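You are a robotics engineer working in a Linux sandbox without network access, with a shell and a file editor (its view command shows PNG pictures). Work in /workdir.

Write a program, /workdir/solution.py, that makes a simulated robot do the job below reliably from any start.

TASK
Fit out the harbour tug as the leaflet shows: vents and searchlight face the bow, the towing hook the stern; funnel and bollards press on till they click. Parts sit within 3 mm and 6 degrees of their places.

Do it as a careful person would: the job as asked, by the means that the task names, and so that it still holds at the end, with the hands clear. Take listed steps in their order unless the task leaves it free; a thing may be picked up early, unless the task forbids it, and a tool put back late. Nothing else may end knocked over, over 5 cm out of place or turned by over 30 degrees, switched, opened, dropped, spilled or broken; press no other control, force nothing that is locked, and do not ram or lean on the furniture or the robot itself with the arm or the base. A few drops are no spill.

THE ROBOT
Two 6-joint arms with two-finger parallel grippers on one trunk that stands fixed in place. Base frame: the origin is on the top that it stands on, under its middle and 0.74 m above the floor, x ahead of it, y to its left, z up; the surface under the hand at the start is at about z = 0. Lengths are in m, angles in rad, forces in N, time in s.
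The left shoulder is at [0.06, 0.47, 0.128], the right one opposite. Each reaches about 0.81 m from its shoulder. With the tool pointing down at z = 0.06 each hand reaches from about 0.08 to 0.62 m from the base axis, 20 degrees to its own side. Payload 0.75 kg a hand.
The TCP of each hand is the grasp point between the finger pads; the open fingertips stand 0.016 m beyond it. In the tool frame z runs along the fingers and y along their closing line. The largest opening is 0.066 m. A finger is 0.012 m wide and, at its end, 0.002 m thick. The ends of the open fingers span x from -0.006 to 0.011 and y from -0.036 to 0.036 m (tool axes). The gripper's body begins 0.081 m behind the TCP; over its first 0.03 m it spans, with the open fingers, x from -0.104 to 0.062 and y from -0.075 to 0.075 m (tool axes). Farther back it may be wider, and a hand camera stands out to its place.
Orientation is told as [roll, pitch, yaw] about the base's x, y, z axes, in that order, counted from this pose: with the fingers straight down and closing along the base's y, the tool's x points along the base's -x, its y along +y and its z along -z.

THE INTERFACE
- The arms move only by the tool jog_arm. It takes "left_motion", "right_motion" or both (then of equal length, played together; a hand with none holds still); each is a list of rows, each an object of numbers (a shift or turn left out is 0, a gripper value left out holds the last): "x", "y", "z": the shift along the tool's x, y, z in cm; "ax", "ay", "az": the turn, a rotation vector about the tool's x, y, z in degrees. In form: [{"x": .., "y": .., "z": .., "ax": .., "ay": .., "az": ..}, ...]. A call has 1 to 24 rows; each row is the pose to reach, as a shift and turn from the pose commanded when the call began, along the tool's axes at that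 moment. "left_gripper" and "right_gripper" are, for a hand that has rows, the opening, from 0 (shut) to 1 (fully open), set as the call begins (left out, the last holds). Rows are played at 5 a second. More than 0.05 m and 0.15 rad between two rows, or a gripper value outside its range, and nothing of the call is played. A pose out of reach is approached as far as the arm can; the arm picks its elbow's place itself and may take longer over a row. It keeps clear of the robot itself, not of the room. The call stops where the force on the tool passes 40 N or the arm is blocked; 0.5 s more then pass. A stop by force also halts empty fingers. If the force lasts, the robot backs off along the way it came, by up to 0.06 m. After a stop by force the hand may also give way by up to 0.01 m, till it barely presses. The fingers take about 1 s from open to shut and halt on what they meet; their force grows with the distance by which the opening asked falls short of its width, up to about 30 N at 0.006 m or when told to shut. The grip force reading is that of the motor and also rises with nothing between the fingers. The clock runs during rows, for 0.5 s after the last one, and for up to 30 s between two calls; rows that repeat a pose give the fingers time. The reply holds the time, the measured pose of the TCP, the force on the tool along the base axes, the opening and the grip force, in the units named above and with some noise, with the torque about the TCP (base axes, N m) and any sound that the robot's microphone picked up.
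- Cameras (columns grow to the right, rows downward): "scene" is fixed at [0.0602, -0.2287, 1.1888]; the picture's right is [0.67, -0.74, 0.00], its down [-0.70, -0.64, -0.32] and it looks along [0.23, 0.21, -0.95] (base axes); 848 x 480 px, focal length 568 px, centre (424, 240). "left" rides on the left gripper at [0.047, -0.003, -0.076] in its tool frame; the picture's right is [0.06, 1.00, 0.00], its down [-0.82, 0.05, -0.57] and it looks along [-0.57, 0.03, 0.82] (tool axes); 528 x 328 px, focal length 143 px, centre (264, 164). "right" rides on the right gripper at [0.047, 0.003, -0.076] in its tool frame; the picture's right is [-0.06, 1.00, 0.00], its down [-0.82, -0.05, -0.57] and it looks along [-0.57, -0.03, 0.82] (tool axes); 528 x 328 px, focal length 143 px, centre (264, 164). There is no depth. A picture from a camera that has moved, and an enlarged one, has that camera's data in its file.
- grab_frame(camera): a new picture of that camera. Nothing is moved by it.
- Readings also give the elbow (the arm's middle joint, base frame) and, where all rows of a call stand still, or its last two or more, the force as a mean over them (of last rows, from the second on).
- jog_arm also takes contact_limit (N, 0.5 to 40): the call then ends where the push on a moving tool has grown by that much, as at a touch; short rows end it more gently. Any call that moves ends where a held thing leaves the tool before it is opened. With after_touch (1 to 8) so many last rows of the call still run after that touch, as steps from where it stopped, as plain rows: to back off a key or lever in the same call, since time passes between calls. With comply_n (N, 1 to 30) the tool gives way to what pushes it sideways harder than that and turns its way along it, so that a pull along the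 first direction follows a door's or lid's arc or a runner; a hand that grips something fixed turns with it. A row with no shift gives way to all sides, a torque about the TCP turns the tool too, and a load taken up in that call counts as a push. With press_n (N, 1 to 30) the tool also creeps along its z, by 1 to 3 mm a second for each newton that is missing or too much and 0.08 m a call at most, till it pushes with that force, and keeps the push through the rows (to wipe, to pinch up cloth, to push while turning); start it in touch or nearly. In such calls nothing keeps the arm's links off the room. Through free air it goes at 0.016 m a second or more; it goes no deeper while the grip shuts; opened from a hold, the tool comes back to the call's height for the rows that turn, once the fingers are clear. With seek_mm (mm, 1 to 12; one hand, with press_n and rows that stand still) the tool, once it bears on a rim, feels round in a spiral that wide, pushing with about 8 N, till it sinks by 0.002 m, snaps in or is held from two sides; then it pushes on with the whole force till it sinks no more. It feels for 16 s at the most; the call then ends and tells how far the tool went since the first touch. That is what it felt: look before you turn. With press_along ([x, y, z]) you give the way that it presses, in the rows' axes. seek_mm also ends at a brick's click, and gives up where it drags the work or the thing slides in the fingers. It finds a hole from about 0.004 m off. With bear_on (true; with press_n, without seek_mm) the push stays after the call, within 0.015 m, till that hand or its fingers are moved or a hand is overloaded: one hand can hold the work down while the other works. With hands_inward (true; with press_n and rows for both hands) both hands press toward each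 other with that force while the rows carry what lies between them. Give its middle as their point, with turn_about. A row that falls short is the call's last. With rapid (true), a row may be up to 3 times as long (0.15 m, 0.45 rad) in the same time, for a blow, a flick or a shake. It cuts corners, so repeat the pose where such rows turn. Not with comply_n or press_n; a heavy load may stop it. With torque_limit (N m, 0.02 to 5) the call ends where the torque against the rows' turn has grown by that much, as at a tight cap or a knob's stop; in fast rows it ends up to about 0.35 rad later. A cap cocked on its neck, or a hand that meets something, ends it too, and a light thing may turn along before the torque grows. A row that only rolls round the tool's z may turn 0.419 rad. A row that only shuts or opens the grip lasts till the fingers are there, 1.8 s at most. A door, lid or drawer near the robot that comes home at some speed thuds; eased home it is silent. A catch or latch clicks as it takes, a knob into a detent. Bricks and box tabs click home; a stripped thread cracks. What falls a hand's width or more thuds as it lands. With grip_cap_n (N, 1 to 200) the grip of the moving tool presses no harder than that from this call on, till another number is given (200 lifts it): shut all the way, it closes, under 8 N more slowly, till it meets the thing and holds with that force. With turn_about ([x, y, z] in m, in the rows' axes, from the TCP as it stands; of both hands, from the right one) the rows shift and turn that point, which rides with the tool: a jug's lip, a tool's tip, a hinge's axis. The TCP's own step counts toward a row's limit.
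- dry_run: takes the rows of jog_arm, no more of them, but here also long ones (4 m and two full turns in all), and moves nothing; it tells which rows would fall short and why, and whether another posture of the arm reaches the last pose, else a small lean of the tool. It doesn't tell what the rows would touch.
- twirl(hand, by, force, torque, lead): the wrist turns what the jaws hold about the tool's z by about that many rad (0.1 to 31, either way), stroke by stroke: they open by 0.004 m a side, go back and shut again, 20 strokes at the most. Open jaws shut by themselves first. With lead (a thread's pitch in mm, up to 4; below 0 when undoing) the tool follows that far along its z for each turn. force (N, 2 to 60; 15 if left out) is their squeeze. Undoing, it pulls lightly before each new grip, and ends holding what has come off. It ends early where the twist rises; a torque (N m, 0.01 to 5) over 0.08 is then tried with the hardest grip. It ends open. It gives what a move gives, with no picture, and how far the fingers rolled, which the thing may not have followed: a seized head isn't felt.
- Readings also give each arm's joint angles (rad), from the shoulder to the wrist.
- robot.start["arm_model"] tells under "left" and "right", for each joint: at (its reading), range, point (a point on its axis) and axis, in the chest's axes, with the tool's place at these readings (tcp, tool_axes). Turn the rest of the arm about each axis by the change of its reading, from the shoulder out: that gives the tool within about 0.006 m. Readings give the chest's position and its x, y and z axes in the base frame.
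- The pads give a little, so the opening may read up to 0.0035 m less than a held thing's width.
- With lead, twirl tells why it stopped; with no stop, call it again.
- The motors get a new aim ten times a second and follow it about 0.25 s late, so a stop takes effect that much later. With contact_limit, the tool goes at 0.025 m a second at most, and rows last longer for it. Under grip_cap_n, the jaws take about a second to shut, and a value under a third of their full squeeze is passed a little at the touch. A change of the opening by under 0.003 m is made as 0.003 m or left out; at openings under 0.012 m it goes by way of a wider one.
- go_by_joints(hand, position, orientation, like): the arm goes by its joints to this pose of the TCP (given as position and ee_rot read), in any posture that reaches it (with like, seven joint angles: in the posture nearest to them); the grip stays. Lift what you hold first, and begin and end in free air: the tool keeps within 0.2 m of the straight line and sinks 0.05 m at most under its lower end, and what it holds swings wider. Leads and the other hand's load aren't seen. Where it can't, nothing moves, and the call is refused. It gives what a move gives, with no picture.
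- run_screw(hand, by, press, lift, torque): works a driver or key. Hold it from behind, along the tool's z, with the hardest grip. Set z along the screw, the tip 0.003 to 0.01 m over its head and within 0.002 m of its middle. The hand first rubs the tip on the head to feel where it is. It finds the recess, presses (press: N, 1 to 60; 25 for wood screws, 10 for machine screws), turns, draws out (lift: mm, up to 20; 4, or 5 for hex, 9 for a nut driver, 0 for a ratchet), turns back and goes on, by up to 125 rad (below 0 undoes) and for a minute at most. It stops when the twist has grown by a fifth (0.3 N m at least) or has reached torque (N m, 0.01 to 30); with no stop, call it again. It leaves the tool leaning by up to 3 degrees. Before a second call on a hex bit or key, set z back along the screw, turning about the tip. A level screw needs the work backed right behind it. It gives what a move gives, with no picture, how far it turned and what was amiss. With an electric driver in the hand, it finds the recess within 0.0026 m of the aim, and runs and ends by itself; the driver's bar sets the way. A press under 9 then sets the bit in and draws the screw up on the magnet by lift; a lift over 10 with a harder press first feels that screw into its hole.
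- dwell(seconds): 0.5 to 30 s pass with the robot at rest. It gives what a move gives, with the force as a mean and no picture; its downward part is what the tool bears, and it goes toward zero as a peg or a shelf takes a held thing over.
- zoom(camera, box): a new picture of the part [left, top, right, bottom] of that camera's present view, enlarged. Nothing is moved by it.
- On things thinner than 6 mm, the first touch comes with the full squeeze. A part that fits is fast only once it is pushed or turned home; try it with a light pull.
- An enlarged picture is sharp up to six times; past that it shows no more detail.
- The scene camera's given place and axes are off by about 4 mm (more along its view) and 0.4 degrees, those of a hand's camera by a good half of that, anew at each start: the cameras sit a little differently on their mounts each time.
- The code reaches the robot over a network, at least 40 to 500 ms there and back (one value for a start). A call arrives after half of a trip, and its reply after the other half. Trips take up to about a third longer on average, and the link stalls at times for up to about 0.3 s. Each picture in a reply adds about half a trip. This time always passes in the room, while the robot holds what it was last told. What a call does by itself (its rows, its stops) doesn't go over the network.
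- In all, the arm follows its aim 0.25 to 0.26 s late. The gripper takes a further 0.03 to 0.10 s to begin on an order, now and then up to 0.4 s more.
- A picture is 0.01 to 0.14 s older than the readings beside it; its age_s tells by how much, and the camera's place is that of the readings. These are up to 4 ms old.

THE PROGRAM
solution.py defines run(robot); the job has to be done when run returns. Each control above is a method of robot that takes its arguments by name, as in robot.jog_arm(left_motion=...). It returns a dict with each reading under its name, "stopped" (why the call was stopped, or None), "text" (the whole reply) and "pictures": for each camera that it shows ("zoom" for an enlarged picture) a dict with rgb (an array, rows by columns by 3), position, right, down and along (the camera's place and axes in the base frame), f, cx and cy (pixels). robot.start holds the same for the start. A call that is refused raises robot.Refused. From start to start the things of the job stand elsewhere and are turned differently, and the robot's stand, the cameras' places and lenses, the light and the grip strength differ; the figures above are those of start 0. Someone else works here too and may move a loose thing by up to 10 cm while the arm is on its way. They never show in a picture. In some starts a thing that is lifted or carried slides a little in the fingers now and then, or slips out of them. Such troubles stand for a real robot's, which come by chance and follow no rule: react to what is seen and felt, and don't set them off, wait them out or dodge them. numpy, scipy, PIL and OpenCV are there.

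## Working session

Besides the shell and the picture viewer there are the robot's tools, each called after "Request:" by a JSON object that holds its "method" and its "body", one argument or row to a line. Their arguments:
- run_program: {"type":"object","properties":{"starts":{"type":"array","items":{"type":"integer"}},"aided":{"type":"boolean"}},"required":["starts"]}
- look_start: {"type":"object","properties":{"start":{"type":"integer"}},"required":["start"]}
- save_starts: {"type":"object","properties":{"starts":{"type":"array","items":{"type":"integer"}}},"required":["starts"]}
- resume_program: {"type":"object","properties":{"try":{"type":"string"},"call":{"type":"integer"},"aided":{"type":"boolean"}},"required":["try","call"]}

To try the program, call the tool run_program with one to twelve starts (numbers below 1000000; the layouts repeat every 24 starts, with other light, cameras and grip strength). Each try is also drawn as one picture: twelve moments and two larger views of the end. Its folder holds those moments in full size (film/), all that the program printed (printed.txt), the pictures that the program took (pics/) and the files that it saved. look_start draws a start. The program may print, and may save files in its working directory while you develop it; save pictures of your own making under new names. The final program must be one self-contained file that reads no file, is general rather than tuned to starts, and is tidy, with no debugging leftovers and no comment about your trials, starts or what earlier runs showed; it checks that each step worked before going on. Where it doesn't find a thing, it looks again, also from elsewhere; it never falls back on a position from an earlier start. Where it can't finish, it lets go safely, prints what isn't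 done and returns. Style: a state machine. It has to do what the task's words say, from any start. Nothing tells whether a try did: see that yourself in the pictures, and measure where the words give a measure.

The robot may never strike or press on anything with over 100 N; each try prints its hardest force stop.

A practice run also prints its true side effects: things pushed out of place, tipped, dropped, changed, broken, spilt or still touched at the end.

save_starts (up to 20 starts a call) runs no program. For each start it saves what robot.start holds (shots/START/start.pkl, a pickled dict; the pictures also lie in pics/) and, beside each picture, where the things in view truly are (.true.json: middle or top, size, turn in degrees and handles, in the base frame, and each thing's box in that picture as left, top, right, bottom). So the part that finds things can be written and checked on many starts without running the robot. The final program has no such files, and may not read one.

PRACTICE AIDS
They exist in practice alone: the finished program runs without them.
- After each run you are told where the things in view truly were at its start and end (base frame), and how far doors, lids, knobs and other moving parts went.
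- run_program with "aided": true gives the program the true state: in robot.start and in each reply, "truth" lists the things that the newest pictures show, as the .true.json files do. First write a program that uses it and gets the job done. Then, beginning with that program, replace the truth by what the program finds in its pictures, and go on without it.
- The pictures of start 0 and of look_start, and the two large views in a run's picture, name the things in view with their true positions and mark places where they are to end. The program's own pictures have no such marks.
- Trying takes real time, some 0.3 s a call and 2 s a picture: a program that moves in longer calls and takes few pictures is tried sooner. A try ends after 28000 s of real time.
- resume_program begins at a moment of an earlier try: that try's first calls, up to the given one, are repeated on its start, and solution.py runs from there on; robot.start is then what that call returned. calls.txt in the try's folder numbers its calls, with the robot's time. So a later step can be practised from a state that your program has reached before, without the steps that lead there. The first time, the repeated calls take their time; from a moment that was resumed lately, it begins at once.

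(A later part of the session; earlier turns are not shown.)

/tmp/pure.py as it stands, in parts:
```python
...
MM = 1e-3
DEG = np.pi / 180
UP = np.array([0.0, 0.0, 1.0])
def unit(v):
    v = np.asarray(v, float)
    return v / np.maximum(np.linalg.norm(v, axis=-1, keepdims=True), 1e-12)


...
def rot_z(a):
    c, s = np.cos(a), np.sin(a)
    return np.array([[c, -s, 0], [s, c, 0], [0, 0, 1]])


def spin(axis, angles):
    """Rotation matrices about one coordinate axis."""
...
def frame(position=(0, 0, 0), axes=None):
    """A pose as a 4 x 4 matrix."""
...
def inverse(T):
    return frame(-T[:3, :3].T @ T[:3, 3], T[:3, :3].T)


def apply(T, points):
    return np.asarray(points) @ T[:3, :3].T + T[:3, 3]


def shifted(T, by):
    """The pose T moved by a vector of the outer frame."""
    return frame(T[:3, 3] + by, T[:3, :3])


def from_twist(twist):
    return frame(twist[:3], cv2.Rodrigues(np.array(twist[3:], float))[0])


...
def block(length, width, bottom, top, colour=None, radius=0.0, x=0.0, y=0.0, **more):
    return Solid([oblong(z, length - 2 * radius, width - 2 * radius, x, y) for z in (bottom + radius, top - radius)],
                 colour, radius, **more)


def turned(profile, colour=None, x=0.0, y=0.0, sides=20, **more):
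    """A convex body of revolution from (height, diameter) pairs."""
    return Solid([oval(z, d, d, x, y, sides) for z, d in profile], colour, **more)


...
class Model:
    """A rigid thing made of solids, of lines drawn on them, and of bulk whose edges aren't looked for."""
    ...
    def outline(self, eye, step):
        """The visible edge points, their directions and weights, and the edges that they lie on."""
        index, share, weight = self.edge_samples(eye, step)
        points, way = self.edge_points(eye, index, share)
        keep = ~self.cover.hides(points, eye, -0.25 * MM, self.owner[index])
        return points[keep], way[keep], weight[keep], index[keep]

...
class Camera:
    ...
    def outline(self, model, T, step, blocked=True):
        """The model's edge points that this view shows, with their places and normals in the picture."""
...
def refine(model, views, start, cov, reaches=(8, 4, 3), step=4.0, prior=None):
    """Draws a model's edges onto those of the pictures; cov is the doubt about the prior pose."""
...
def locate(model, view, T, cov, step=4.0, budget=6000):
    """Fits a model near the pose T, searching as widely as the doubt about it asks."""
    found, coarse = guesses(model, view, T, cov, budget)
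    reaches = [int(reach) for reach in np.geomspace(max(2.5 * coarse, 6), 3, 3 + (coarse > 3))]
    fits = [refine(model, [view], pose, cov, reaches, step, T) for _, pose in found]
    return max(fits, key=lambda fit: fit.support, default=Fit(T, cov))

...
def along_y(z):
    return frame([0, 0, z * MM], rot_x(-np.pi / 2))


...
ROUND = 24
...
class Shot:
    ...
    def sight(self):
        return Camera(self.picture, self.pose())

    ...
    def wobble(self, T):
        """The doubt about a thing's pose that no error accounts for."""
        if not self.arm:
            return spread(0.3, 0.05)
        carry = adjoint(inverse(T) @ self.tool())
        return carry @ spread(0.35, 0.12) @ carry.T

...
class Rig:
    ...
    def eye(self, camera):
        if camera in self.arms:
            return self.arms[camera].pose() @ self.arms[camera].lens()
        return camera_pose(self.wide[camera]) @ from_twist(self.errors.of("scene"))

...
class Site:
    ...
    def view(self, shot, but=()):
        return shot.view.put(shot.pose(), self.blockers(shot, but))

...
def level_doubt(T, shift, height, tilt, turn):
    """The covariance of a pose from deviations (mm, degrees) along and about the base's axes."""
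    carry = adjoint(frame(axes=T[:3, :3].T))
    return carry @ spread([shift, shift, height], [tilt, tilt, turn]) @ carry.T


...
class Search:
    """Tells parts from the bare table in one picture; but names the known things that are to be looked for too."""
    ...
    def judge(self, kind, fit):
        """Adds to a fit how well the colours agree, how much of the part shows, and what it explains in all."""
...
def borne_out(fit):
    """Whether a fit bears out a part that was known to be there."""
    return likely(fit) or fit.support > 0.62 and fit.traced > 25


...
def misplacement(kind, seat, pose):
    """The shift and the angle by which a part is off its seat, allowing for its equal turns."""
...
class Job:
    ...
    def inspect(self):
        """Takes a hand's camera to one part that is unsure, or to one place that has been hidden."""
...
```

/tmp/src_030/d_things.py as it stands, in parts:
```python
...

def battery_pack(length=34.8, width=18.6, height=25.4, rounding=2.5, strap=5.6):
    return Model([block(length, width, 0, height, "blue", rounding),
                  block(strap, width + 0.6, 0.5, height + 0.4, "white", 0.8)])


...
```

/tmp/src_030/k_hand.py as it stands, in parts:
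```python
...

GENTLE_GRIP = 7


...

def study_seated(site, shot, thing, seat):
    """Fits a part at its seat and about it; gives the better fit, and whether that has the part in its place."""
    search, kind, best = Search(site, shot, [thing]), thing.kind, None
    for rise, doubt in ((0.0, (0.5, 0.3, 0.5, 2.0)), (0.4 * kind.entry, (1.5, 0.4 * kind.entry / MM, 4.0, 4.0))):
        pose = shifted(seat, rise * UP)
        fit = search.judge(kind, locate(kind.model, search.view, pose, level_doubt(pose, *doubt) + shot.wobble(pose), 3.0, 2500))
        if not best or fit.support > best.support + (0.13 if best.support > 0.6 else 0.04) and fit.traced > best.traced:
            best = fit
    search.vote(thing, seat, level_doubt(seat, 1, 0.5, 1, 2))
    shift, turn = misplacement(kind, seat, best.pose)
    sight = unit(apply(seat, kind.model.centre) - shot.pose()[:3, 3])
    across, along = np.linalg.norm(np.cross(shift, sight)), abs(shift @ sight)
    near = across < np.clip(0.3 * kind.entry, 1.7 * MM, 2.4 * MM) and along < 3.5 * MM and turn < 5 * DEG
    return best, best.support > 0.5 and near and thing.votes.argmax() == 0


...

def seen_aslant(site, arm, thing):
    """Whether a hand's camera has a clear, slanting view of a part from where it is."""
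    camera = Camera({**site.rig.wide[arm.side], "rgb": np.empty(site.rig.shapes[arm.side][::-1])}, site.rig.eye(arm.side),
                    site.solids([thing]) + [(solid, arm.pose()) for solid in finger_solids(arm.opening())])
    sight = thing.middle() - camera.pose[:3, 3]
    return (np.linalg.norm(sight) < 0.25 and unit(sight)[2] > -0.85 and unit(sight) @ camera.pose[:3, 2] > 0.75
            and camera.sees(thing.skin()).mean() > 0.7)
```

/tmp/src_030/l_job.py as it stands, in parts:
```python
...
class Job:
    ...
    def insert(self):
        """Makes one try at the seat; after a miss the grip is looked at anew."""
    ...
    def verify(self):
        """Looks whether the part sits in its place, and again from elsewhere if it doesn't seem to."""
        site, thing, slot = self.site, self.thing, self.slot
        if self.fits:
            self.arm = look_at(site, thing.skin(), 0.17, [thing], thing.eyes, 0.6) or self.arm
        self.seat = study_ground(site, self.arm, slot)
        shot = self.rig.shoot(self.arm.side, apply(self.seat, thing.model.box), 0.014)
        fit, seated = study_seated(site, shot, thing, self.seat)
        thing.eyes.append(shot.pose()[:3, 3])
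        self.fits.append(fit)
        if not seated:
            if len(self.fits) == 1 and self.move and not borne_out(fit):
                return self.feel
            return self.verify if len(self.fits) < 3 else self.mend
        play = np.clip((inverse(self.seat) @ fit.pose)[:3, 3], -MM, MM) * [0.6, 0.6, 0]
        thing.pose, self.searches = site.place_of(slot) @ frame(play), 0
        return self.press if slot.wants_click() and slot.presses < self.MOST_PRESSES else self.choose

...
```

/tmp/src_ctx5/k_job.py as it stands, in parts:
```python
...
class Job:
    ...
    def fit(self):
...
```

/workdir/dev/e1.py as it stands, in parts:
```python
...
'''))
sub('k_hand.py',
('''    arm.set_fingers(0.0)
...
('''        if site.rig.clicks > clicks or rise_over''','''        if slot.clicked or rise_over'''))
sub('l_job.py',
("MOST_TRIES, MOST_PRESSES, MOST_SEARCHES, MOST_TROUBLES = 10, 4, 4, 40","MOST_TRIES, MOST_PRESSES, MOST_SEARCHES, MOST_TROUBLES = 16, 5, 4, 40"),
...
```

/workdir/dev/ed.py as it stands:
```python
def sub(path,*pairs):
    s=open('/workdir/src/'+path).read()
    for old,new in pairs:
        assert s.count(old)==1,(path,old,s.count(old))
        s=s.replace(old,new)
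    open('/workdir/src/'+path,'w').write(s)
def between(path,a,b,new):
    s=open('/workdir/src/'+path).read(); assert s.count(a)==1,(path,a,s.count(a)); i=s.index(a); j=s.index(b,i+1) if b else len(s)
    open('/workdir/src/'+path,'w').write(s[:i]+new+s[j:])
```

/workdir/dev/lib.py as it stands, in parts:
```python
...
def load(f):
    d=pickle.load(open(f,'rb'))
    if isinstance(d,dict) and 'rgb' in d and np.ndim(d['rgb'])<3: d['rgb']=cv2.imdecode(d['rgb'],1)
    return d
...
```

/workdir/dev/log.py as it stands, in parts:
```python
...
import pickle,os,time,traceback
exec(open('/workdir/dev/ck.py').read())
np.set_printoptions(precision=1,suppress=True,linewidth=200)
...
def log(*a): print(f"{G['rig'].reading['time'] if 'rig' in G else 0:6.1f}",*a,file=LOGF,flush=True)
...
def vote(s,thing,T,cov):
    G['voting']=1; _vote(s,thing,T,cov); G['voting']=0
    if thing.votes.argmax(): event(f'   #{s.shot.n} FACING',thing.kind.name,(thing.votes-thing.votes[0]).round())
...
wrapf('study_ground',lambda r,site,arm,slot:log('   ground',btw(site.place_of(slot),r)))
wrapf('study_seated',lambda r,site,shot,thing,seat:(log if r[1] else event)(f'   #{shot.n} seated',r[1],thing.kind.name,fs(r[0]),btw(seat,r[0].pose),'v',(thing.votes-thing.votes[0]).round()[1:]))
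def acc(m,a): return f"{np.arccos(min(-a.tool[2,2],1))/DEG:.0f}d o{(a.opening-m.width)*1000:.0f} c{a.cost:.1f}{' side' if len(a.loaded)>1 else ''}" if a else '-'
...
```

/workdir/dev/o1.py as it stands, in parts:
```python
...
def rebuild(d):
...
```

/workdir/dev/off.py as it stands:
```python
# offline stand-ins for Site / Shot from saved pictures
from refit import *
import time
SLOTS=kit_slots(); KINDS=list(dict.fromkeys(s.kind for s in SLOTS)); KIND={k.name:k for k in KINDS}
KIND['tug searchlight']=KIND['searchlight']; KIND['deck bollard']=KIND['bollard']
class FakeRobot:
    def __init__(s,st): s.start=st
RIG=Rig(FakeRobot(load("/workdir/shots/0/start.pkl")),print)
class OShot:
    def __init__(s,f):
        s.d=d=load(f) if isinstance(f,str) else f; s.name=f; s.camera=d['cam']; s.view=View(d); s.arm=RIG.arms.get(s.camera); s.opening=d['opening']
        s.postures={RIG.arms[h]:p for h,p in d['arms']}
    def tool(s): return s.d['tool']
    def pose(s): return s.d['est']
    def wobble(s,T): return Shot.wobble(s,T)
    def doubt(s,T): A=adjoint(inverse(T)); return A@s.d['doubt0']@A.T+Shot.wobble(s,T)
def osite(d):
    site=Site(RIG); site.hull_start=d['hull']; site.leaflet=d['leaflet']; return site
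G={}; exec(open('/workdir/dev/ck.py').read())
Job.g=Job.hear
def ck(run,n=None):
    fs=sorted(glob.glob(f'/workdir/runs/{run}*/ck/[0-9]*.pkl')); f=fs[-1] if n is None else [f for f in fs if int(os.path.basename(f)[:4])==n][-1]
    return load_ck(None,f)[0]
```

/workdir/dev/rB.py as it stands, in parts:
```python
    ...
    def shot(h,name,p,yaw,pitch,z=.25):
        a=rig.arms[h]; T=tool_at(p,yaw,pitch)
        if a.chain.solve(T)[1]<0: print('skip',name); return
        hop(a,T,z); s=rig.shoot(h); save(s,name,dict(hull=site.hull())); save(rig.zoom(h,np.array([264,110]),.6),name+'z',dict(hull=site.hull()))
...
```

```bash
cd /workdir && cat > dev/u2.py <<'EOF'
import glob,re
import numpy as np
for kind in ('funnel','bollard'):
    A={True:[],False:[]}; where={}
    for f in sorted(glob.glob('runs/02[6-9]_*/log.txt')+glob.glob('runs/03*/log.txt')):
        clicked=False; cur=None; L=open(f).read().split('\n')
        for i,l in enumerate(L):
            if ' approach @' in l: cur=kind in l; clicked=False
            if ' review @' in l: cur=False
            if 'HEAR True' in l and cur:
                clicked=True; nxt=re.sub(r'[-\d.]+|\[.*?\]','',L[i+2])[:30].split(); k=l.split()[-1]+':'+' '.join(nxt[:2])+(re.search(r'push \d+',L[i+2]).group(0) if 'push' in L[i+2] and 'insert' in l else ''); where[k]=where.get(k,0)+1
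            if 'HEAR False' in l: clicked=False
            m=re.search(r'seated True '+kind+r' .*?\[(.*?)\]',l)
            if m and cur: A[clicked].append(float(m.group(1).split()[2]))
    for c in A: print(kind,c,len(A[c]),np.percentile(A[c],[5,25,50,75,95]))
    print(where)
EOF
python3 dev/u2.py; sed -n 558,568p runs/030_start1010/calls.txt | cut -c1-200
```

```text
funnel True 56 [-0.525 -0.3   -0.15   0.     0.1  ]
funnel False 51 [-0.05  0.6   0.9   1.    1.15]
{'press:move push': 44, 'insert:move pushpush 5': 12}
bollard True 239 [-0.5 -0.3 -0.1 -0.   0.2]
bollard False 235 [-0.1  0.4  0.7  0.9  1.1]
{'press:move push': 224, 'insert:move pushpush 5': 10, 'press:move': 3, 'press:TEXT heard:': 1, 'insert:move': 1, 'insert:move pushpush 2': 1}
558 768.9 s jog_arm
559 769.8 s jog_arm
560 770.9 s jog_arm
561 772.0 s jog_arm
562 772.2 s zoom
563 773.4 s jog_arm
564 775.1 s jog_arm
565 776.4 s jog_arm
566 776.5 s zoom
567 776.8 s zoom
568 777.1 s zoom
```

```bash
cd /workdir && cat > dev/u3.py <<'EOF'
# hypotheses for the seated check on recorded verify pictures, true and with wrong seats
from o1 import *
import re
def tilts(kind):
    out=[]
    for axis in (0,1):
        for s in (1,-1):
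            half=kind.model.size[axis]/2; way=s*np.eye(3)[axis]; ang=np.arcsin(min(kind.entry,4*MM)/(2*half))
            pivot=frame(-half*way); out.append(frame(1.5*MM*way)@pivot@from_twist(np.r_[0,0,0,ang*np.cross(way,UP)])@inverse(pivot))
    return out
def hyps(kind):
    H=[(np.eye(4),(0.5,0.3,0.5,2.0)),(frame(0.4*kind.entry*UP),(1.5,0.4*kind.entry/MM,4.0,4.0))]
    if kind.entry<6*MM: H+=[(t,(1.2,0.6,1.5,2)) for t in tilts(kind)]
    elif kind.turns<ROUND and kind.model.size[0]<.03: H+=[(frame(axes=rot_z(a*DEG)),(0.5,0.3,0.5,2.0)) for a in (6,-6)]
    return H
def job(a):
    f,=a; d=load(f); site,t=rebuild(d); site.greys={}; sh=OShot(d); kind=t.kind; s=Search(site,sh,[t]); rng=np.random.default_rng(abs(hash(f))%1000)
    wrong=[np.eye(4)]
    if kind.entry<6*MM: wrong.append(tilts(kind)[rng.integers(4)])
    elif kind.turns<ROUND and kind.model.size[0]<.03: wrong.append(frame(axes=rot_z(rng.choice([-6,6])*DEG)))
    out=[]
    for w in wrong:
        seat=d['seat']@inverse(w); F=[]
        for h,doubt in hyps(kind):
            pose=seat@h; fit=s.judge(kind,locate(kind.model,s.view,pose,level_doubt(pose,*doubt)+sh.wobble(pose),3.0,2500)); F.append((fit.support,fit.traced,fit.pose,fit.count))
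        out.append((f,kind.name,w,seat,sh.pose()[:3,3],F))
    return out
def files(pats):
    for pat in pats:
        for run in sorted(glob.glob(f'/workdir/runs/{pat}')):
            for l in open(run+'/log.txt'):
                m=re.search(r'#(\d+) seated (True|False) (.*?) sup',l)
                if m and m.group(3) not in ('bollard','funnel','engine casing','deckhouse','wheelhouse','lifeboat'): yield (glob.glob(f'{run}/d/{int(m.group(1)):03d}_*.pkl')[0],)
if __name__=='__main__':
    R=sum(Pool(2).map(job,list(files(['029_*','030_*','028_start81'])),8),[]); pickle.dump(R,open('/tmp/u3.pkl','wb')); print(len(R))
EOF
time python3 dev/u3.py
```

```text
1130
real	1m49.938s
user	3m36.059s
sys	0m1.638s
```

```bash
cd /workdir && cat > dev/u4.py <<'EOF'
from u3 import *
import collections
np.set_printoptions(precision=2,suppress=True,linewidth=200)
R=pickle.load(open('/tmp/u3.pkl','rb')); K={k.name:k for k in KINDS}
def old(F):
    best=F[0]; f=F[1]
    return f if f[0]>best[0]+(0.13 if best[0]>.6 else .04) and f[1]>best[1] else best
def new(F,m=0.04):
    best=old(F)
    for f in sorted(F[2:],key=lambda f:-f[0])[:1]:
        if f[0]>best[0]+m and f[1]>best[1]: best=f
    return best
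def near(r,best,lim):
    kind=K[r[1]]; seat=r[3]; shift,turn=misplacement(kind,seat,best[2]); sight=unit(apply(seat,kind.model.centre)-r[4])
    return best[0]>.5 and np.linalg.norm(np.cross(shift,sight))<np.clip(.3*kind.entry,1.7*MM,2.4*MM) and abs(shift@sight)<3.5*MM and turn<lim*DEG
if __name__=='__main__':
  for name in dict.fromkeys(r[1] for r in R):
    for sl in (0,1):
        o=[]
        for bad in (0,1):
            rs=[r for r in R if r[1]==name and (not np.allclose(r[2],np.eye(4)))==bad and (unit(r[3][:3,3]-r[4])[2]>-.85)==sl]
            o.append(f"{len(rs)}: "+' '.join(str(sum(near(r,f(r[5]),lim)==bad for r in rs)) for f,lim in ((old,5),(lambda F:new(F,.06),4),(lambda F:new(F,.03),4),(lambda F:new(F,.0),4),(lambda F:new(F,.0),3.5))))
        print(f'{name:16}','slant' if sl else 'steep','| false alarms',o[0],'| missed',o[1])
  for r in R:
    if np.allclose(r[2],np.eye(4)) and (r[1]=='ballast weight' and ('1019' in r[0] or 'start81' in r[0]) or r[1]=='mast' and ('1004' in r[0] or '1011' in r[0])):
        print(r[0][14:-11],[f'{f[0]:.2f}/{f[1]:.0f}/{misplacement(K[r[1]],r[3],f[2])[1]/DEG:.0f}' for f in r[5]])
EOF
python3 dev/u4.py
```

```text
drive motor      steep | false alarms 26: 0 0 0 4 4 | missed 36: 12 5 1 1 0
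drive motor      slant | false alarms 24: 0 6 7 8 8 | missed 14: 2 1 0 0 0
ballast weight   steep | false alarms 26: 0 1 1 4 4 | missed 27: 22 4 3 1 1
ballast weight   slant | false alarms 28: 4 4 4 4 5 | missed 27: 1 0 0 0 0
battery pack     steep | false alarms 36: 0 4 10 14 15 | missed 38: 10 4 3 2 2
battery pack     slant | false alarms 14: 0 0 0 2 2 | missed 12: 0 0 0 0 0
radio receiver   steep | false alarms 25: 0 0 0 1 1 | missed 27: 5 0 0 0 0
radio receiver   slant | false alarms 25: 0 0 0 1 2 | missed 23: 0 0 0 0 0
anchor winch     steep | false alarms 24: 0 0 0 0 0 | missed 24: 0 0 0 0 0
anchor winch     slant | false alarms 27: 0 0 0 0 0 | missed 27: 1 0 0 0 0
towing post      steep | false alarms 34: 0 0 0 0 0 | missed 34: 4 2 2 1 1
towing post      slant | false alarms 17: 0 0 0 0 0 | missed 17: 10 4 3 0 0
cowl vent        steep | false alarms 82: 0 0 0 0 0 | missed 82: 18 2 2 0 0
cowl vent        slant | false alarms 20: 0 0 0 0 0 | missed 20: 6 3 3 2 0
wheelhouse roof  steep | false alarms 25: 1 1 1 1 1 | missed 28: 19 4 4 5 1
wheelhouse roof  slant | false alarms 28: 0 0 0 0 0 | missed 25: 22 2 2 2 0
searchlight      steep | false alarms 34: 0 0 0 0 0 | missed 34: 4 0 0 0 0
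searchlight      slant | false alarms 20: 0 0 0 0 0 | missed 20: 8 1 1 1 1
mast             steep | false alarms 49: 0 4 7 17 20 | missed 49: 43 34 22 14 11
mast             slant | false alarms 1: 0 0 0 0 0 | missed 1: 1 1 1 1 1
030_start1004/d/303 ['0.56/70/1', '0.56/75/1', '0.50/51/6', '0.63/92/5']
030_start1004/d/331 ['0.52/82/1', '0.53/90/2', '0.45/56/5', '0.51/77/11']
030_start1011/d/262 ['0.69/103/4', '0.74/122/4', '0.67/93/4', '0.56/71/4']
030_start1011/d/290 ['0.65/102/2', '0.64/100/5', '0.62/97/8', '0.63/97/3']
030_start1019/d/079 ['0.86/67/0', '0.89/71/4', '0.79/59/6', '0.88/70/6', '0.84/65/4', '0.85/66/8']
030_start1019/d/096 ['0.56/47/4', '0.65/54/7', '0.57/49/6', '0.78/69/7', '0.62/59/5', '0.60/56/4']
028_start81/d/090 ['0.80/49/0', '0.83/64/3', '0.79/60/7', '0.81/62/3', '0.81/59/5', '0.76/56/8']
028_start81/d/106 ['0.62/35/0', '0.89/65/5', '0.88/64/5', '0.69/42/5', '0.60/33/9', '0.60/32/7']
028_start81/d/108 ['0.58/34/0', '0.79/58/6', '0.79/59/6', '0.62/38/7', '0.56/32/9', '0.44/17/9']
028_start81/d/110 ['0.61/57/3', '0.82/80/6', '0.85/85/8', '0.56/47/4', '0.56/47/6', '0.71/74/4']
028_start81/d/116 ['0.88/73/1', '0.74/65/3', '0.83/80/4', '0.73/42/8', '0.78/72/7', '0.70/59/9']
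028_start81/d/118 ['0.78/58/1', '0.83/65/1', '0.79/59/4', '0.79/60/1', '0.65/43/6', '0.61/38/7']
```

```bash
cd /workdir && grep -n "def mast" -A8 src/d_things.py; cat dev/show.py; cat > dev/u5.py <<'EOF'
from u3 import *
ims=[]
for run,n,yaw in (('030_start1004',331,-6),('030_start1004',303,-6),('030_start1011',290,3),('030_start1004',298,None)):
    d=load(glob.glob(f'runs/{run}/d/{n:03d}_*')[0]); site,t=rebuild(d); site.greys={}; sh=OShot(d); s=Search(site,sh,[t]); kind=t.kind
    pose=d['seat']@frame(axes=rot_z(yaw*DEG)) if yaw else t.pose; fit=locate(kind.model,s.view,pose,level_doubt(pose,.5 if yaw else 2,.3,.5,.3 if yaw else 3)+sh.wobble(pose),3.0,2500)
    im=cv2.resize(np.uint8(s.view.image),None,fx=1.5,fy=1.5,interpolation=cv2.INTER_CUBIC)[...,::-1].copy()
    for p in s.view.outline(kind.model,fit.pose,7.0).at: cv2.circle(im,tuple(np.int32(((p+.5)*1.5-.5)*16).tolist()),14,(0,255,0),-1,cv2.LINE_AA,4)
    ims.append(im); print(fit.support,im.shape)
h=max(i.shape[0] for i in ims); w=max(i.shape[1] for i in ims)
ims=[cv2.copyMakeBorder(i,0,h-i.shape[0],0,w-i.shape[1],0) for i in ims]
cv2.imwrite('t1.png',np.vstack([np.hstack(ims[:2]),np.hstack(ims[2:])]))
EOF
python3 dev/u5.py
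```

```text
131:def mast(foot=18, height=16, thick=7.5, thin=5.5, yard=101.7, yard_length=44, spar=2.7, ball=7.6, top=131):
132-    round_off = [(top + ball / 2 * (np.sin(a) - 1), ball * np.cos(a)) for a in np.linspace(-1.3, 1.3, 5)]
133-    return Model([block(foot, foot, 0, height, "white", 1),
134-                  turned([(height, thick), (top - 0.8 * ball, thin)], "pine", sides=12, crease=0),
135-                  turned([(-yard_length / 2, spar), (yard_length / 2, spar)], "pine", place=along_y(yard), sides=12, crease=0),
136-                  turned(round_off, "brass", sides=12, crease=0)])
137-
138-
139-def anchor_winch(length=22, width=32, height=11, rounding=1, axle=19.3, cheek=18.5, outer=14, inner=11, drum=12):
# show.py run n n n ... [-o]: pictures with overlay of believed things
from off import *
run=sys.argv[1]; ims=[]; W=int(os.environ.get('W',528))
for n in sys.argv[2:]:
    f=glob.glob(f'runs/{run}*/d/{int(n):03d}_*.pkl')[0]; d=load(f); v=View(d,d['est'])
    items=[(KIND[t[0]].model,t[1] if t[4] is None else d['tool']@t[4]) for t in d['things'] if t[5] and (t[4] is None or d['tool'] is not None)] if os.environ.get('O') else []
    im=overlay(v,items,1,6) if items else v.rgb[...,::-1].copy()
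    cv2.putText(im,os.path.basename(f)[:-4],(3,14),0,.5,(0,255,255),1); ims.append(im)
sheet(ims,'t1.png',min(len(ims),int(os.environ.get('C',3))),W)
0.5041299811729966 (492, 792, 3)
0.6402692454585461 (492, 792, 3)
0.6455021770111918 (492, 792, 3)
0.7375612313141399 (492, 792, 3)
```

View /workdir/t1.png

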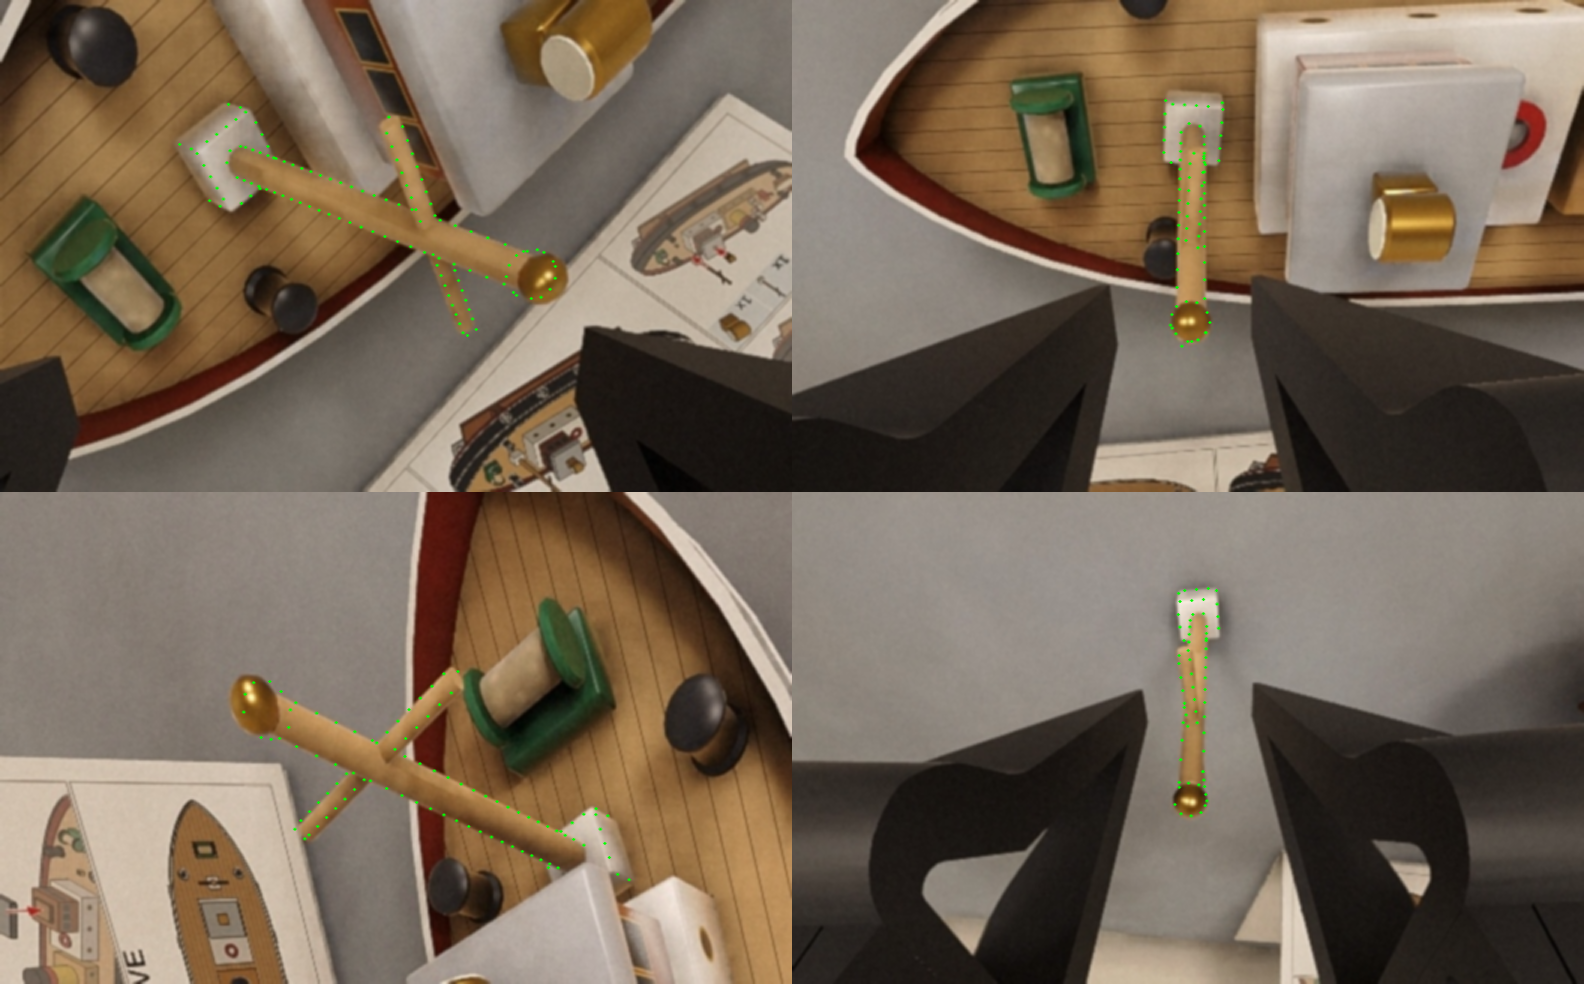

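```bash
cd /workdir && cat > dev/u6.py <<'EOF'
from u3 import *
def mast2(foot=18, height=16, thick=7.5, thin=5.5, yard=101.7, yard_length=44, spar=3.2, tip=2.7, ball=8.2, top=131.5, rr=1):
    round_off = [(top + ball / 2 * (np.sin(a) - 1), ball * np.cos(a)) for a in np.linspace(-1.3, 1.3, 7)]
    return Model([block(foot, foot, 0, height, "white", rr),
                  turned([(height, thick), (top - 0.8 * ball, thin)], "pine", sides=12, crease=0),
                  turned([(-yard_length / 2, tip), (0, max(spar,tip+.01)), (yard_length / 2, tip)], "pine", place=along_y(yard), sides=12, crease=0),
                  turned(round_off, "brass", sides=12, crease=0)])
P=dict(foot=18, height=16, thick=7.5, thin=5.5, yard=101.7, yard_length=44, spar=3.2, tip=2.7, ball=8.2, top=131.5)
R=[r for r in pickle.load(open('/tmp/u3.pkl','rb')) if r[1]=='mast' and np.allclose(r[2],np.eye(4))]
items=[]
for r in R:
    d=load(r[0]); site,t=rebuild(d); sh=OShot(d); v=site.view(sh,[t]); sight=apply(inverse(r[3]),r[4])
    if abs(sight[0])>.5*abs(sight[1]) or len(items)%4==0: items.append([v,r[3],level_doubt(r[3],.5,.3,.7,3)+sh.wobble(r[3]),max(r[5],key=lambda f:f[0])[2]])
print(len(items))
def ev(P,keep=False):
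    m=mast2(**P); S=[]
    for it in items:
        f=refine(m,[it[0]],it[3],it[2],(6,3),3.0,it[1]); S.append(f.support)
        if keep: it[3]=f.pose
    return np.mean(S)
best=ev(P,True); best=ev(P); print(best)
for sc in (1,.5,.25):
    for k in P:
        st=sc*(1.0 if k in('yard','top','yard_length','height') else .4)
        for s in (1,-1):
            moved=False
            while True:
                Q={**P,k:P[k]+s*st}; e=ev(Q)
                if e>best+.0005: best,P,moved=e,Q,True
                else: break
            if moved: break
    ev(P,True); best=ev(P); print(round(best,3),{k:round(v,2) for k,v in P.items()},flush=True)
EOF
time python3 dev/u6.py
```

```text
29
0.6212277698585487
0.733 {'foot': 18, 'height': 17.0, 'thick': 7.5, 'thin': 5.5, 'yard': 98.7, 'yard_length': 44, 'spar': 3.6, 'tip': 3.5, 'ball': 7.8, 'top': 131.5}
0.735 {'foot': 18, 'height': 17.0, 'thick': 7.5, 'thin': 5.5, 'yard': 98.7, 'yard_length': 44, 'spar': 3.6, 'tip': 3.5, 'ball': 7.6, 'top': 131.5}
0.74 {'foot': 18, 'height': 17.0, 'thick': 7.5, 'thin': 5.5, 'yard': 98.95, 'yard_length': 44, 'spar': 3.6, 'tip': 3.5, 'ball': 7.6, 'top': 131.5}
real	0m14.668s
user	0m14.771s
sys	0m0.092s
```

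```bash
cd /workdir && sed -i 's/def mast(foot=18, height=16, thick=7.5, thin=5.5, yard=101.7, yard_length=44, spar=2.7, ball=7.6, top=131)/def mast(foot=18, height=17, thick=7.5, thin=5.5, yard=99, yard_length=44, spar=3.5, ball=7.7, top=131.5)/' src/d_things.py && sed -n '/^def drive_motor/,/^def finger_solids/p' src/d_things.py | grep -v '^$' | head -120; cat > dev/u7.py <<'EOF'
from u3 import *
import inspect
FN={'drive motor':drive_motor,'ballast weight':ballast_weight,'battery pack':battery_pack,'radio receiver':radio_receiver,'anchor winch':anchor_winch,'towing post':towing_post,'cowl vent':cowl_vent,'wheelhouse roof':wheelhouse_roof,'searchlight':searchlight}
def refit(name):
    fn=FN[name]; P={k:v.default for k,v in inspect.signature(fn).parameters.items()}; P0=dict(P)
    R=[r for r in pickle.load(open('/tmp/u3.pkl','rb')) if r[1]==name and np.allclose(r[2],np.eye(4))]; items=[]
    for r in R[::len(R)//40 or 1]:
        d=load(r[0]); site,t=rebuild(d); sh=OShot(d); items.append([site.view(sh,[t]),r[3],level_doubt(r[3],.5,.3,.5,1.5)+sh.wobble(r[3]),r[5][0][2]])
    def ev(P,keep=False):
        try: m=fn(**P)
        except Exception: return 0
        S=[]
        for it in items:
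            f=refine(m,[it[0]],it[3],it[2],(5,3),3.0,it[1]); S.append(f.support)
            if keep: it[3]=f.pose
        return np.mean(S)
    ev(P,True); b0=best=ev(P)
    for sc in (1,.4):
        for k in P:
            for s in (1,-1):
                moved=False
                while True:
                    Q={**P,k:P[k]+s*sc}; e=ev(Q)
                    if e>best+.002: best,P,moved=e,Q,True
                    else: break
                if moved: break
        ev(P,True); best=ev(P)
    return f"{name} {b0:.2f}->{best:.2f} z{np.mean([(it[3]-it[1])[2,3] for it in items])*1e3:.1f} "+' '.join(f'{k} {P0[k]}->{P[k]:.1f}' for k in P if abs(P[k]-P0[k])>.01)
if __name__=='__main__':
    for o in Pool(2).imap(refit,sys.argv[1:] or FN): print(o,flush=True)
EOF
time python3 dev/u7.py
```

```text
def drive_motor(length=35, width=22, plate=7, diameter=21, drum=30, axle=17.3, band=6, saddle=27.5, saddle_width=15.5):
    ends = [(-drum / 2, diameter - 2), (1 - drum / 2, diameter), (drum / 2 - 1, diameter), (drum / 2, diameter - 2)]
    return Model([block(length, width, 0, plate, "black", 0.6), block(saddle, saddle_width, plate, 10, "black", crease=0),
                  turned(ends, "steel", place=along_x(axle), crease=0.3),
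                  turned([(-band / 2, diameter + 0.3), (band / 2, diameter + 0.3)], "red", place=along_x(axle))])
def engine_casing(length=92, width=58, height=36, rounding=1.2, funnel=20, vent=-24, vent_side=18, port=25, pitch=23):
    return Model([block(length, width, 0, height, "ochre", rounding), pin(14, height, 10, funnel)]
                 + [stud(6, 6, height, 8, vent, side * vent_side) for side in (1, -1)],
                 portholes(width, np.arange(-1.5, 2) * pitch, port, 7.2))
def deckhouse(length=92, width=58, height=42, rounding=1.3, tenon=16, tenon_length=24, tenon_width=28, buoy=-28,
              outside=18.7, inside=9.7, port=29.7, pitch=30.6):
    return Model([block(length, width, 0, height, "white", rounding),
                  stud(tenon_length, tenon_width, height, 8, tenon, colour="wood"),
                  turned([(height, outside), (height + 3, outside)], None, buoy)],
                 portholes(width, np.arange(-1, 2) * pitch, port, 7.8) + [drawn_lines(oval(height + 3, inside, x=buoy), UP)])
def wheelhouse(length=44, width=46, height=34, rounding=1.2, tenon_length=24, tenon_width=28, sill=14.3, lintel=27,
               post=3.7):
    panes = [drawn_lines([rot_z(k * np.pi / 2) @ [across / 2, side * (along / 2 - post), z]
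                          for side, z in ((1, sill), (1, lintel), (-1, lintel), (-1, sill))],
                         rot_z(k * np.pi / 2)[:, 0], crease=0.5)
             for k, (across, along) in enumerate([(length, width), (width, length)] * 2)]
    return Model([block(length, width, 0, height, "brown", rounding),
                  stud(tenon_length, tenon_width, height, 5, colour="wood")], panes)
def wheelhouse_roof(length=50, width=54, height=11, rounding=2):
    return Model([block(length, width, 0, height, "pale", rounding), stud(6, 6, height)])
def searchlight(foot=12.9, height=12, diameter=14.95, drum=15, axle=19.5, lens=13.3):
    ends = [(-drum / 2, diameter - 2), (1 - drum / 2, diameter), (drum / 2 - 1, diameter), (drum / 2, diameter - 2)]
    return Model([block(foot, foot, 0, height, "brass", 0.6), turned(ends, "brass", place=along_x(axle), crease=0.3),
                  turned([(drum / 2 - 1, lens), (drum / 2 + 0.5, lens)], "white", place=along_x(axle))])
def mast(foot=18, height=17, thick=7.5, thin=5.5, yard=99, yard_length=44, spar=3.5, ball=7.7, top=131.5):
    round_off = [(top + ball / 2 * (np.sin(a) - 1), ball * np.cos(a)) for a in np.linspace(-1.3, 1.3, 5)]
    return Model([block(foot, foot, 0, height, "white", 1),
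                  turned([(height, thick), (top - 0.8 * ball, thin)], "pine", sides=12, crease=0),
                  turned([(-yard_length / 2, spar), (yard_length / 2, spar)], "pine", place=along_y(yard), sides=12, crease=0),
                  turned(round_off, "brass", sides=12, crease=0)])
def anchor_winch(length=22, width=32, height=11, rounding=1, axle=19.3, cheek=18.5, outer=14, inner=11, drum=12):
    return Model([block(length, width, 0, height, "fir", rounding),
                  turned([(-inner, drum), (inner, drum)], "rope", place=along_y(axle))]
                 + [turned([(side * inner, cheek), (side * outer, cheek)], "fir", place=along_y(axle), crease=0.3)
                    for side in (1, -1)])
def towing_post(side=14, height=28, rounding=2, arm=20, thick=4.2, elbow=-13.2, tip=-15.2, tip_height=28.7):
    rise = frame([elbow * MM, 0, arm * MM], rot_y(np.arctan2(tip - elbow, tip_height - arm)))
    return Model([block(side, side, 0, height, "red", rounding),
                  turned([(elbow - 1, thick), (-side / 2, thick)], "red", place=along_x(arm), sides=10, crease=0),
                  turned([(0, thick), (np.hypot(tip - elbow, tip_height - arm), thick)], "red", place=rise, sides=10, crease=0)])
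def lifeboat(length=56, width=25.3, chock=36, chock_width=18, keel=11, keel_length=45, keel_width=19, bilge=15.3,
             bilge_length=52.2, bilge_width=24.2, sheer=22, ridge=26, ridge_length=36, ridge_width=4, fullness=0.8):
    def lofted(*rings):
        a = np.arange(24) * np.pi / 12
        x, y = np.cos(a) / 2, np.sign(np.sin(a)) * np.abs(np.sin(a)) ** fullness / 2
        return [np.c_[x * long, y * wide, np.full(24, z)] for z, long, wide in rings]
    gunwale = (sheer, length, width)
    return Model([block(chock, chock_width, 0, keel, "brown", 0.8),
                  Solid(lofted((keel, keel_length, keel_width), (bilge, bilge_length, bilge_width), gunwale), "rust", crease=0),
                  Solid(lofted(gunwale, (ridge, ridge_length, ridge_width)), "cream", crease=0)])
def funnel(diameter=32, band=34, band_top=46, height=62, bore=14.6):
    bands = ((0, band, "yellow"), (band, band_top, "red"), (band_top, height, "black"))
    return Model([turned([(low, diameter), (high, diameter)], colour, sides=28) for low, high, colour in bands],
                 [drawn_lines(oval(0, bore), -UP, crease=0.5)])
def cowl_vent(foot=13, height=13, neck=9.6, axle=34.3, tip=-6.1, back=-4.1, narrow=9.7, middle=1.8, belly=15.6, front=8.1,
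              mouth=17.1, throat=14.9):
    cowl = [(tip, 0.5), (back, narrow), (middle, belly), (front, mouth)]
    return Model([block(foot, foot, 0, height, "white", 1), turned([(height, neck), (axle, neck)], "white", sides=14, crease=0),
                  turned(cowl, "white", place=along_x(axle), crease=0),
                  turned([(front - 0.5, throat), (front + 0.1, throat)], "maroon", place=along_x(axle))])
def bollard(diameter=15, flange=2, foot=3.5, shaft=11.9, neck=15.5, brim=20, height=22, cap=15, crown=9.6, bore=6.6):
    return Model([turned([(0, diameter), (flange, diameter), (foot, shaft)], "black", sides=24, crease=0.7),
                  turned([(foot, shaft), (neck, shaft)], "black", sides=24, seams=(0, 1)),
                  turned([(neck, shaft), (brim, cap), (height, crown)], "black", sides=24, seams=(0,))],
                 [drawn_lines(oval(0, bore), -UP, crease=2.0, tone=[0.58] * 3)])
def finger_solids(opening):
drive motor 0.79->0.80 z0.6 length 35->34.0 saddle 27.5->26.5
ballast weight 0.82->0.82 z-0.1 
battery pack 0.77->0.79 z0.0 length 34.8->34.4 width 18.6->19.0 height 25.4->26.0
radio receiver 0.83->0.83 z-0.3 
anchor winch 0.68->0.69 z0.1 rounding 1->1.4 axle 19.3->18.9
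towing post 0.70->0.72 z-0.1 arm 20->21.4
cowl vent 0.72->0.73 z0.0 axle 34.3->33.9 tip -6.1->-5.7
wheelhouse roof 0.77->0.77 z0.0 
searchlight 0.68->0.70 z-0.0 foot 12.9->11.9 axle 19.5->18.5
real	0m57.282s
user	1m42.620s
sys	0m0.909s
```

```bash
cd /workdir && grep -h -E "grasp True (searchlight|cowl vent|towing post)" runs/02[6-9]_*/log.txt runs/03*/log.txt | awk '{k=$4" "$NF; s[k]+=$(NF-2); n[k]++} END{for(k in s) print k, n[k], s[k]/n[k]}'; grep -n "def battery_pack" src/d_things.py; sed -i 's/def searchlight(foot=12.9, height=12, diameter=14.95, drum=15, axle=19.5/def searchlight(foot=12.2, height=12, diameter=14.95, drum=15, axle=18.5/; s/rounding=2, arm=20, thick/rounding=2, arm=21.2, thick/; s/def drive_motor(length=35,/def drive_motor(length=34.3,/; s/length=34.8, width=18.6, height=25.4/length=34.4, width=19, height=25.9/' src/d_things.py; python3 dev/u3.py; python3 dev/u7.py searchlight; sed -i 's/((old,5),(lambda F:new(F,.06),4),(lambda F:new(F,.03),4),(lambda F:new(F,.0),4),(lambda F:new(F,.0),3.5))/((old,5),(lambda F:new(F,.13),4),(lambda F:new(F,.1),4),(lambda F:new(F,.06),4),(lambda F:new(F,.02),4))/' dev/u4.py; python3 dev/u4.py | head -24
```

```text
searchlight 15.0 61 13.5869
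towing 14.0 67 12.9627
searchlight 13.0 1 12.3
searchlight 15.7 14 13.9143
cowl 13.0 103 12.301
cowl 9.4 21 11.2714
80:def battery_pack(length=34.8, width=18.6, height=25.4, rounding=2.5, strap=5.6):
1130
searchlight 0.70->0.71 z-0.0 height 12->11.0
drive motor      steep | false alarms 26: 0 0 0 0 1 | missed 33: 17 12 7 3 0
drive motor      slant | false alarms 24: 0 0 3 7 7 | missed 17: 1 1 1 0 0
ballast weight   steep | false alarms 26: 0 0 0 1 2 | missed 26: 24 15 13 11 5
ballast weight   slant | false alarms 28: 4 4 4 4 4 | missed 28: 3 0 0 0 0
battery pack     steep | false alarms 36: 0 0 0 0 1 | missed 39: 7 3 2 2 1
battery pack     slant | false alarms 14: 0 0 0 0 0 | missed 11: 2 1 1 0 0
radio receiver   steep | false alarms 25: 0 0 0 0 0 | missed 26: 4 2 1 0 0
radio receiver   slant | false alarms 25: 0 0 0 0 0 | missed 24: 1 1 0 0 0
anchor winch     steep | false alarms 24: 0 0 0 0 0 | missed 24: 0 0 0 0 0
anchor winch     slant | false alarms 27: 0 0 0 0 0 | missed 27: 1 0 0 0 0
towing post      steep | false alarms 34: 0 0 0 0 0 | missed 34: 5 1 1 1 1
towing post      slant | false alarms 17: 0 0 0 0 0 | missed 17: 9 3 3 3 1
cowl vent        steep | false alarms 82: 0 0 0 0 0 | missed 82: 18 1 1 1 1
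cowl vent        slant | false alarms 20: 0 0 0 0 0 | missed 20: 6 2 2 2 2
wheelhouse roof  steep | false alarms 25: 1 1 1 1 1 | missed 28: 23 12 11 6 6
wheelhouse roof  slant | false alarms 28: 0 0 0 0 0 | missed 25: 22 3 2 2 1
searchlight      steep | false alarms 34: 0 0 0 0 0 | missed 34: 6 1 1 1 1
searchlight      slant | false alarms 20: 0 0 0 0 0 | missed 20: 6 2 2 2 2
mast             steep | false alarms 49: 1 1 1 2 3 | missed 49: 17 9 9 6 5
mast             slant | false alarms 1: 0 0 0 0 0 | missed 1: 0 0 0 0 0
030_start1004/d/303 ['0.62/87/1', '0.62/92/1', '0.53/59/6', '0.70/106/7']
030_start1004/d/331 ['0.67/136/6', '0.68/146/6', '0.44/50/5', '0.68/136/6']
030_start1011/d/262 ['0.71/104/4', '0.74/116/4', '0.70/102/4', '0.52/60/7']
030_start1011/d/290 ['0.80/146/3', '0.79/146/3', '0.80/148/3', '0.80/148/3']
```

```bash
cd /workdir && cat > /tmp/e.py <<'EOF'
import sys; sys.path.insert(0,'/workdir/dev')
from ed import *
between('k_hand.py','def study_seated(','def seen_aslant(','''def mishaps(kind):
    """The ways in which a part may have missed its seat: raised, on a rim, or turned on its stud; and the doubt about each."""
    yield frame(0.4 * kind.entry * UP), (1.5, 0.4 * kind.entry / MM, 4.0, 4.0)
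    if kind.entry < 6 * MM:
        for way in spin(2, np.arange(4) * np.pi / 2)[:, :, 0]:
            length = np.abs(way) @ kind.model.size
            edge, tilt = frame(-length / 2 * way), from_twist(np.r_[0, 0, 0, 4 * MM / length * np.cross(way, UP)])
            yield shifted(edge @ tilt @ inverse(edge), 1.5 * MM * way), (1.2, 0.6, 1.5, 2.0)
    elif kind.turns < ROUND and kind.model.size[0] < 0.03:
        for turn in (6 * DEG, -6 * DEG):
            yield frame(axes=rot_z(turn)), (0.5, 0.3, 0.5, 2.0)


def study_seated(site, shot, thing, seat):
    """Fits a part at its seat and about it; gives the best fit, which tells whether the part is in its place."""
    search, kind, fits = Search(site, shot, [thing]), thing.kind, []
    for mishap, doubt in [(np.eye(4), (0.5, 0.3, 0.5, 2.0)), *mishaps(kind)]:
        T = seat @ mishap
        fits.append(search.judge(kind, locate(kind.model, search.view, T, level_doubt(T, *doubt) + shot.wobble(T), 3.0, 2500)))
    needed = fits[0].support + (0.12 if fits[0].support > 0.6 else 0.04)
    best = max((fit for fit in fits if fit.support > needed and fit.traced > fits[0].traced),
               key=lambda fit: fit.support, default=fits[0])
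    search.vote(thing, seat, level_doubt(seat, 1, 0.5, 1, 2))
    shift, turn = misplacement(kind, seat, best.pose)
    sight = unit(apply(seat, kind.model.centre) - shot.pose()[:3, 3])
    across, along = np.linalg.norm(np.cross(shift, sight)), abs(shift @ sight)
    near = across < np.clip(0.3 * kind.entry, 1.7 * MM, 2.4 * MM) and along < 3.5 * MM and turn < MOST_TURN
    best.seated = best.support > 0.5 and near and thing.votes.argmax() == 0
    return best


def on_its_stud(kind, seat, pose):
    """Whether a part has entered its seat the right way round, so that a push can take it home."""
    shift, turn = misplacement(kind, seat, pose)
    tilt = np.arccos(min(seat[:3, 2] @ pose[:3, 2], 1))
    return (np.linalg.norm(shift[:2]) < 3 * MM and shift[2] < kind.entry - MM and tilt < 12 * DEG
            and turn < np.hypot(tilt, 0.8 * MOST_TURN))


''')
sub('k_hand.py',("GENTLE_GRIP = 7\n","GENTLE_GRIP, MOST_TURN = 7, 4.2 * DEG\n"))
sub('l_job.py',
("""        fit, seated = study_seated(site, shot, thing, self.seat)
        thing.eyes.append(shot.pose()[:3, 3])
        self.fits.append(fit)
        if not seated:
            if len(self.fits) == 1 and self.move and not borne_out(fit):
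                return self.feel
            return self.verify if len(self.fits) < 3 else self.mend
        play = np.clip((inverse(self.seat) @ fit.pose)[:3, 3], -MM, MM) * [0.6, 0.6, 0]
""","""        self.fits.append(study_seated(site, shot, thing, self.seat))
        thing.eyes.append(shot.pose()[:3, 3])
        if sum(1 if fit.seated else -int(borne_out(fit)) for fit in self.fits) < 1:
            if len(self.fits) == 1 and self.move and not borne_out(self.fits[0]):
                return self.feel
            return self.verify if len(self.fits) < 3 + any(fit.seated for fit in self.fits) else self.mend
        play = np.clip((inverse(self.seat) @ self.fits[-1].pose)[:3, 3], -MM, MM) * [0.6, 0.6, 0]
"""))
EOF
python3 /tmp/e.py; sed -i "s/wrapf('study_seated',lambda r,site,shot,thing,seat:(log if r\[1\] else event)(f'   #{shot.n} seated',r\[1\],thing.kind.name,fs(r\[0\]),btw(seat,r\[0\].pose)/wrapf('study_seated',lambda r,site,shot,thing,seat:(log if r.seated else event)(f'   #{shot.n} seated',r.seated,thing.kind.name,fs(r),btw(seat,r.pose)/" dev/log.py; grep -c "r.seated" dev/log.py; grep -n "def seen_aslant" src/k_hand.py; grep searchlight runs/030_start1007/log.txt | cut -c1-140
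```

```text
1
234:def seen_aslant(site, arm, thing):
  40.9    #17 found searchlight [ 228. -140.   13.] up1.0 sh1.00 False
  72.3    #57 found searchlight [ 229. -147.   13.] up1.0 sh1.00 False
  95.7    #83 found searchlight [ 228. -141.   13.] up1.0 sh1.00 False
 112.4    #97 found searchlight [ 229. -141.   13.] up1.0 sh1.00 True
1123.2 approach @959 searchlight left w15 [30d o14 c1.8 sk0|30d o14 c0.9] seat [ 229. -141.   13.]
1132.5    #315 confirm searchlight sup0.73 n185 tint0.64 sh1.00 s95 [-1.   0.2 -0.   0.2 -0.1 -0.4]
1139.6    grasp True searchlight w 13.6 of 15.0
1148.2    TRY searchlight True 1 [-1.1  0.4  0.4  1.2  0.1 -0.2] rise 0.6 lean 27
1150.4    PLAY searchlight [-1.7  1.7 -0.2] [ 0.3  0.2 -0.1]
1155.8    #322 seated True searchlight sup0.66 n262 tint0.64 sh1.00 s77 [-0.1  0.9 -0.6  0.2 -0.1  0.8] v [-143.   -6. -132.]
1215.8 EVENT    #354 FACING searchlight [   0. -180.   27. -182.]
1215.8 EVENT    #354 seated False searchlight sup0.61 n233 tint0.67 sh0.94 s69 [ 1.8  0.9 -2.3 -1.7 -2.3  0.7] v [-180.   27. -182.]
1218.5 EVENT    #357 FACING searchlight [   0. -213.   43. -243.]
1218.5 EVENT    #357 seated False searchlight sup0.54 n258 tint0.76 sh0.99 s69 [-0.   0.7 -0.8 -0.2  0.1  2.1] v [-213.   43. -243.]
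1225.8 EVENT    #360 FACING searchlight [   0. -246.   87. -272.]
1225.8 EVENT    #360 seated False searchlight sup0.60 n224 tint0.61 sh0.98 s62 [ 0.   0.7 -0.1  0.1 -0.1  1. ] v [-246.   87. -272.]
1225.8 EVENT mend searchlight
1233.0 approach @1059 searchlight left w15 [9d o14 c0.2 sk0|8d o14 c0.1] stage [369.  41. 162.]
1237.6    #364 confirm searchlight sup0.78 n159 tint0.57 sh0.93 s82 [-0.5 -0.6  0.7  2.4  2.   0.9]
1244.6    grasp True searchlight w 13.6 of 15.0
1259.3 approach @1080 searchlight left w15 [15d o14 c0.3 sk0|15d o14 c0.3] seat [190.  40.  13.]
1266.6    #370 confirm searchlight sup0.75 n172 tint0.86 sh1.00 s111 [ 1.3  0.3 -1.1 -0.  -0.  -0.2]
1273.7    grasp True searchlight w 13.6 of 15.0
1282.5    TRY searchlight False 1 [ 0.3 -0.2 12.1 -0.5 -0.3  0.7] rise 12.2 lean 16
1288.2    TRY searchlight True 2 [-0.3  0.1 -0.7  0.4  0.1 -0.1] rise -0.7 lean 15
1288.2    PLAY searchlight [-0.1  0.7 -0.8] [-0.1  0.7 -0.8]
1292.1    #378 seated True searchlight sup0.67 n251 tint0.86 sh0.97 s93 [ 0.2 -0.8 -0.7  0.1  0.1  0. ] v [-562. -174. -523.]
1318.8    #404 seated True searchlight sup0.67 n211 tint0.85 sh0.99 s85 [ 0.2 -0.7 -0.6  0.2 -0.   0.2] v [-620. -209. -577.]
```

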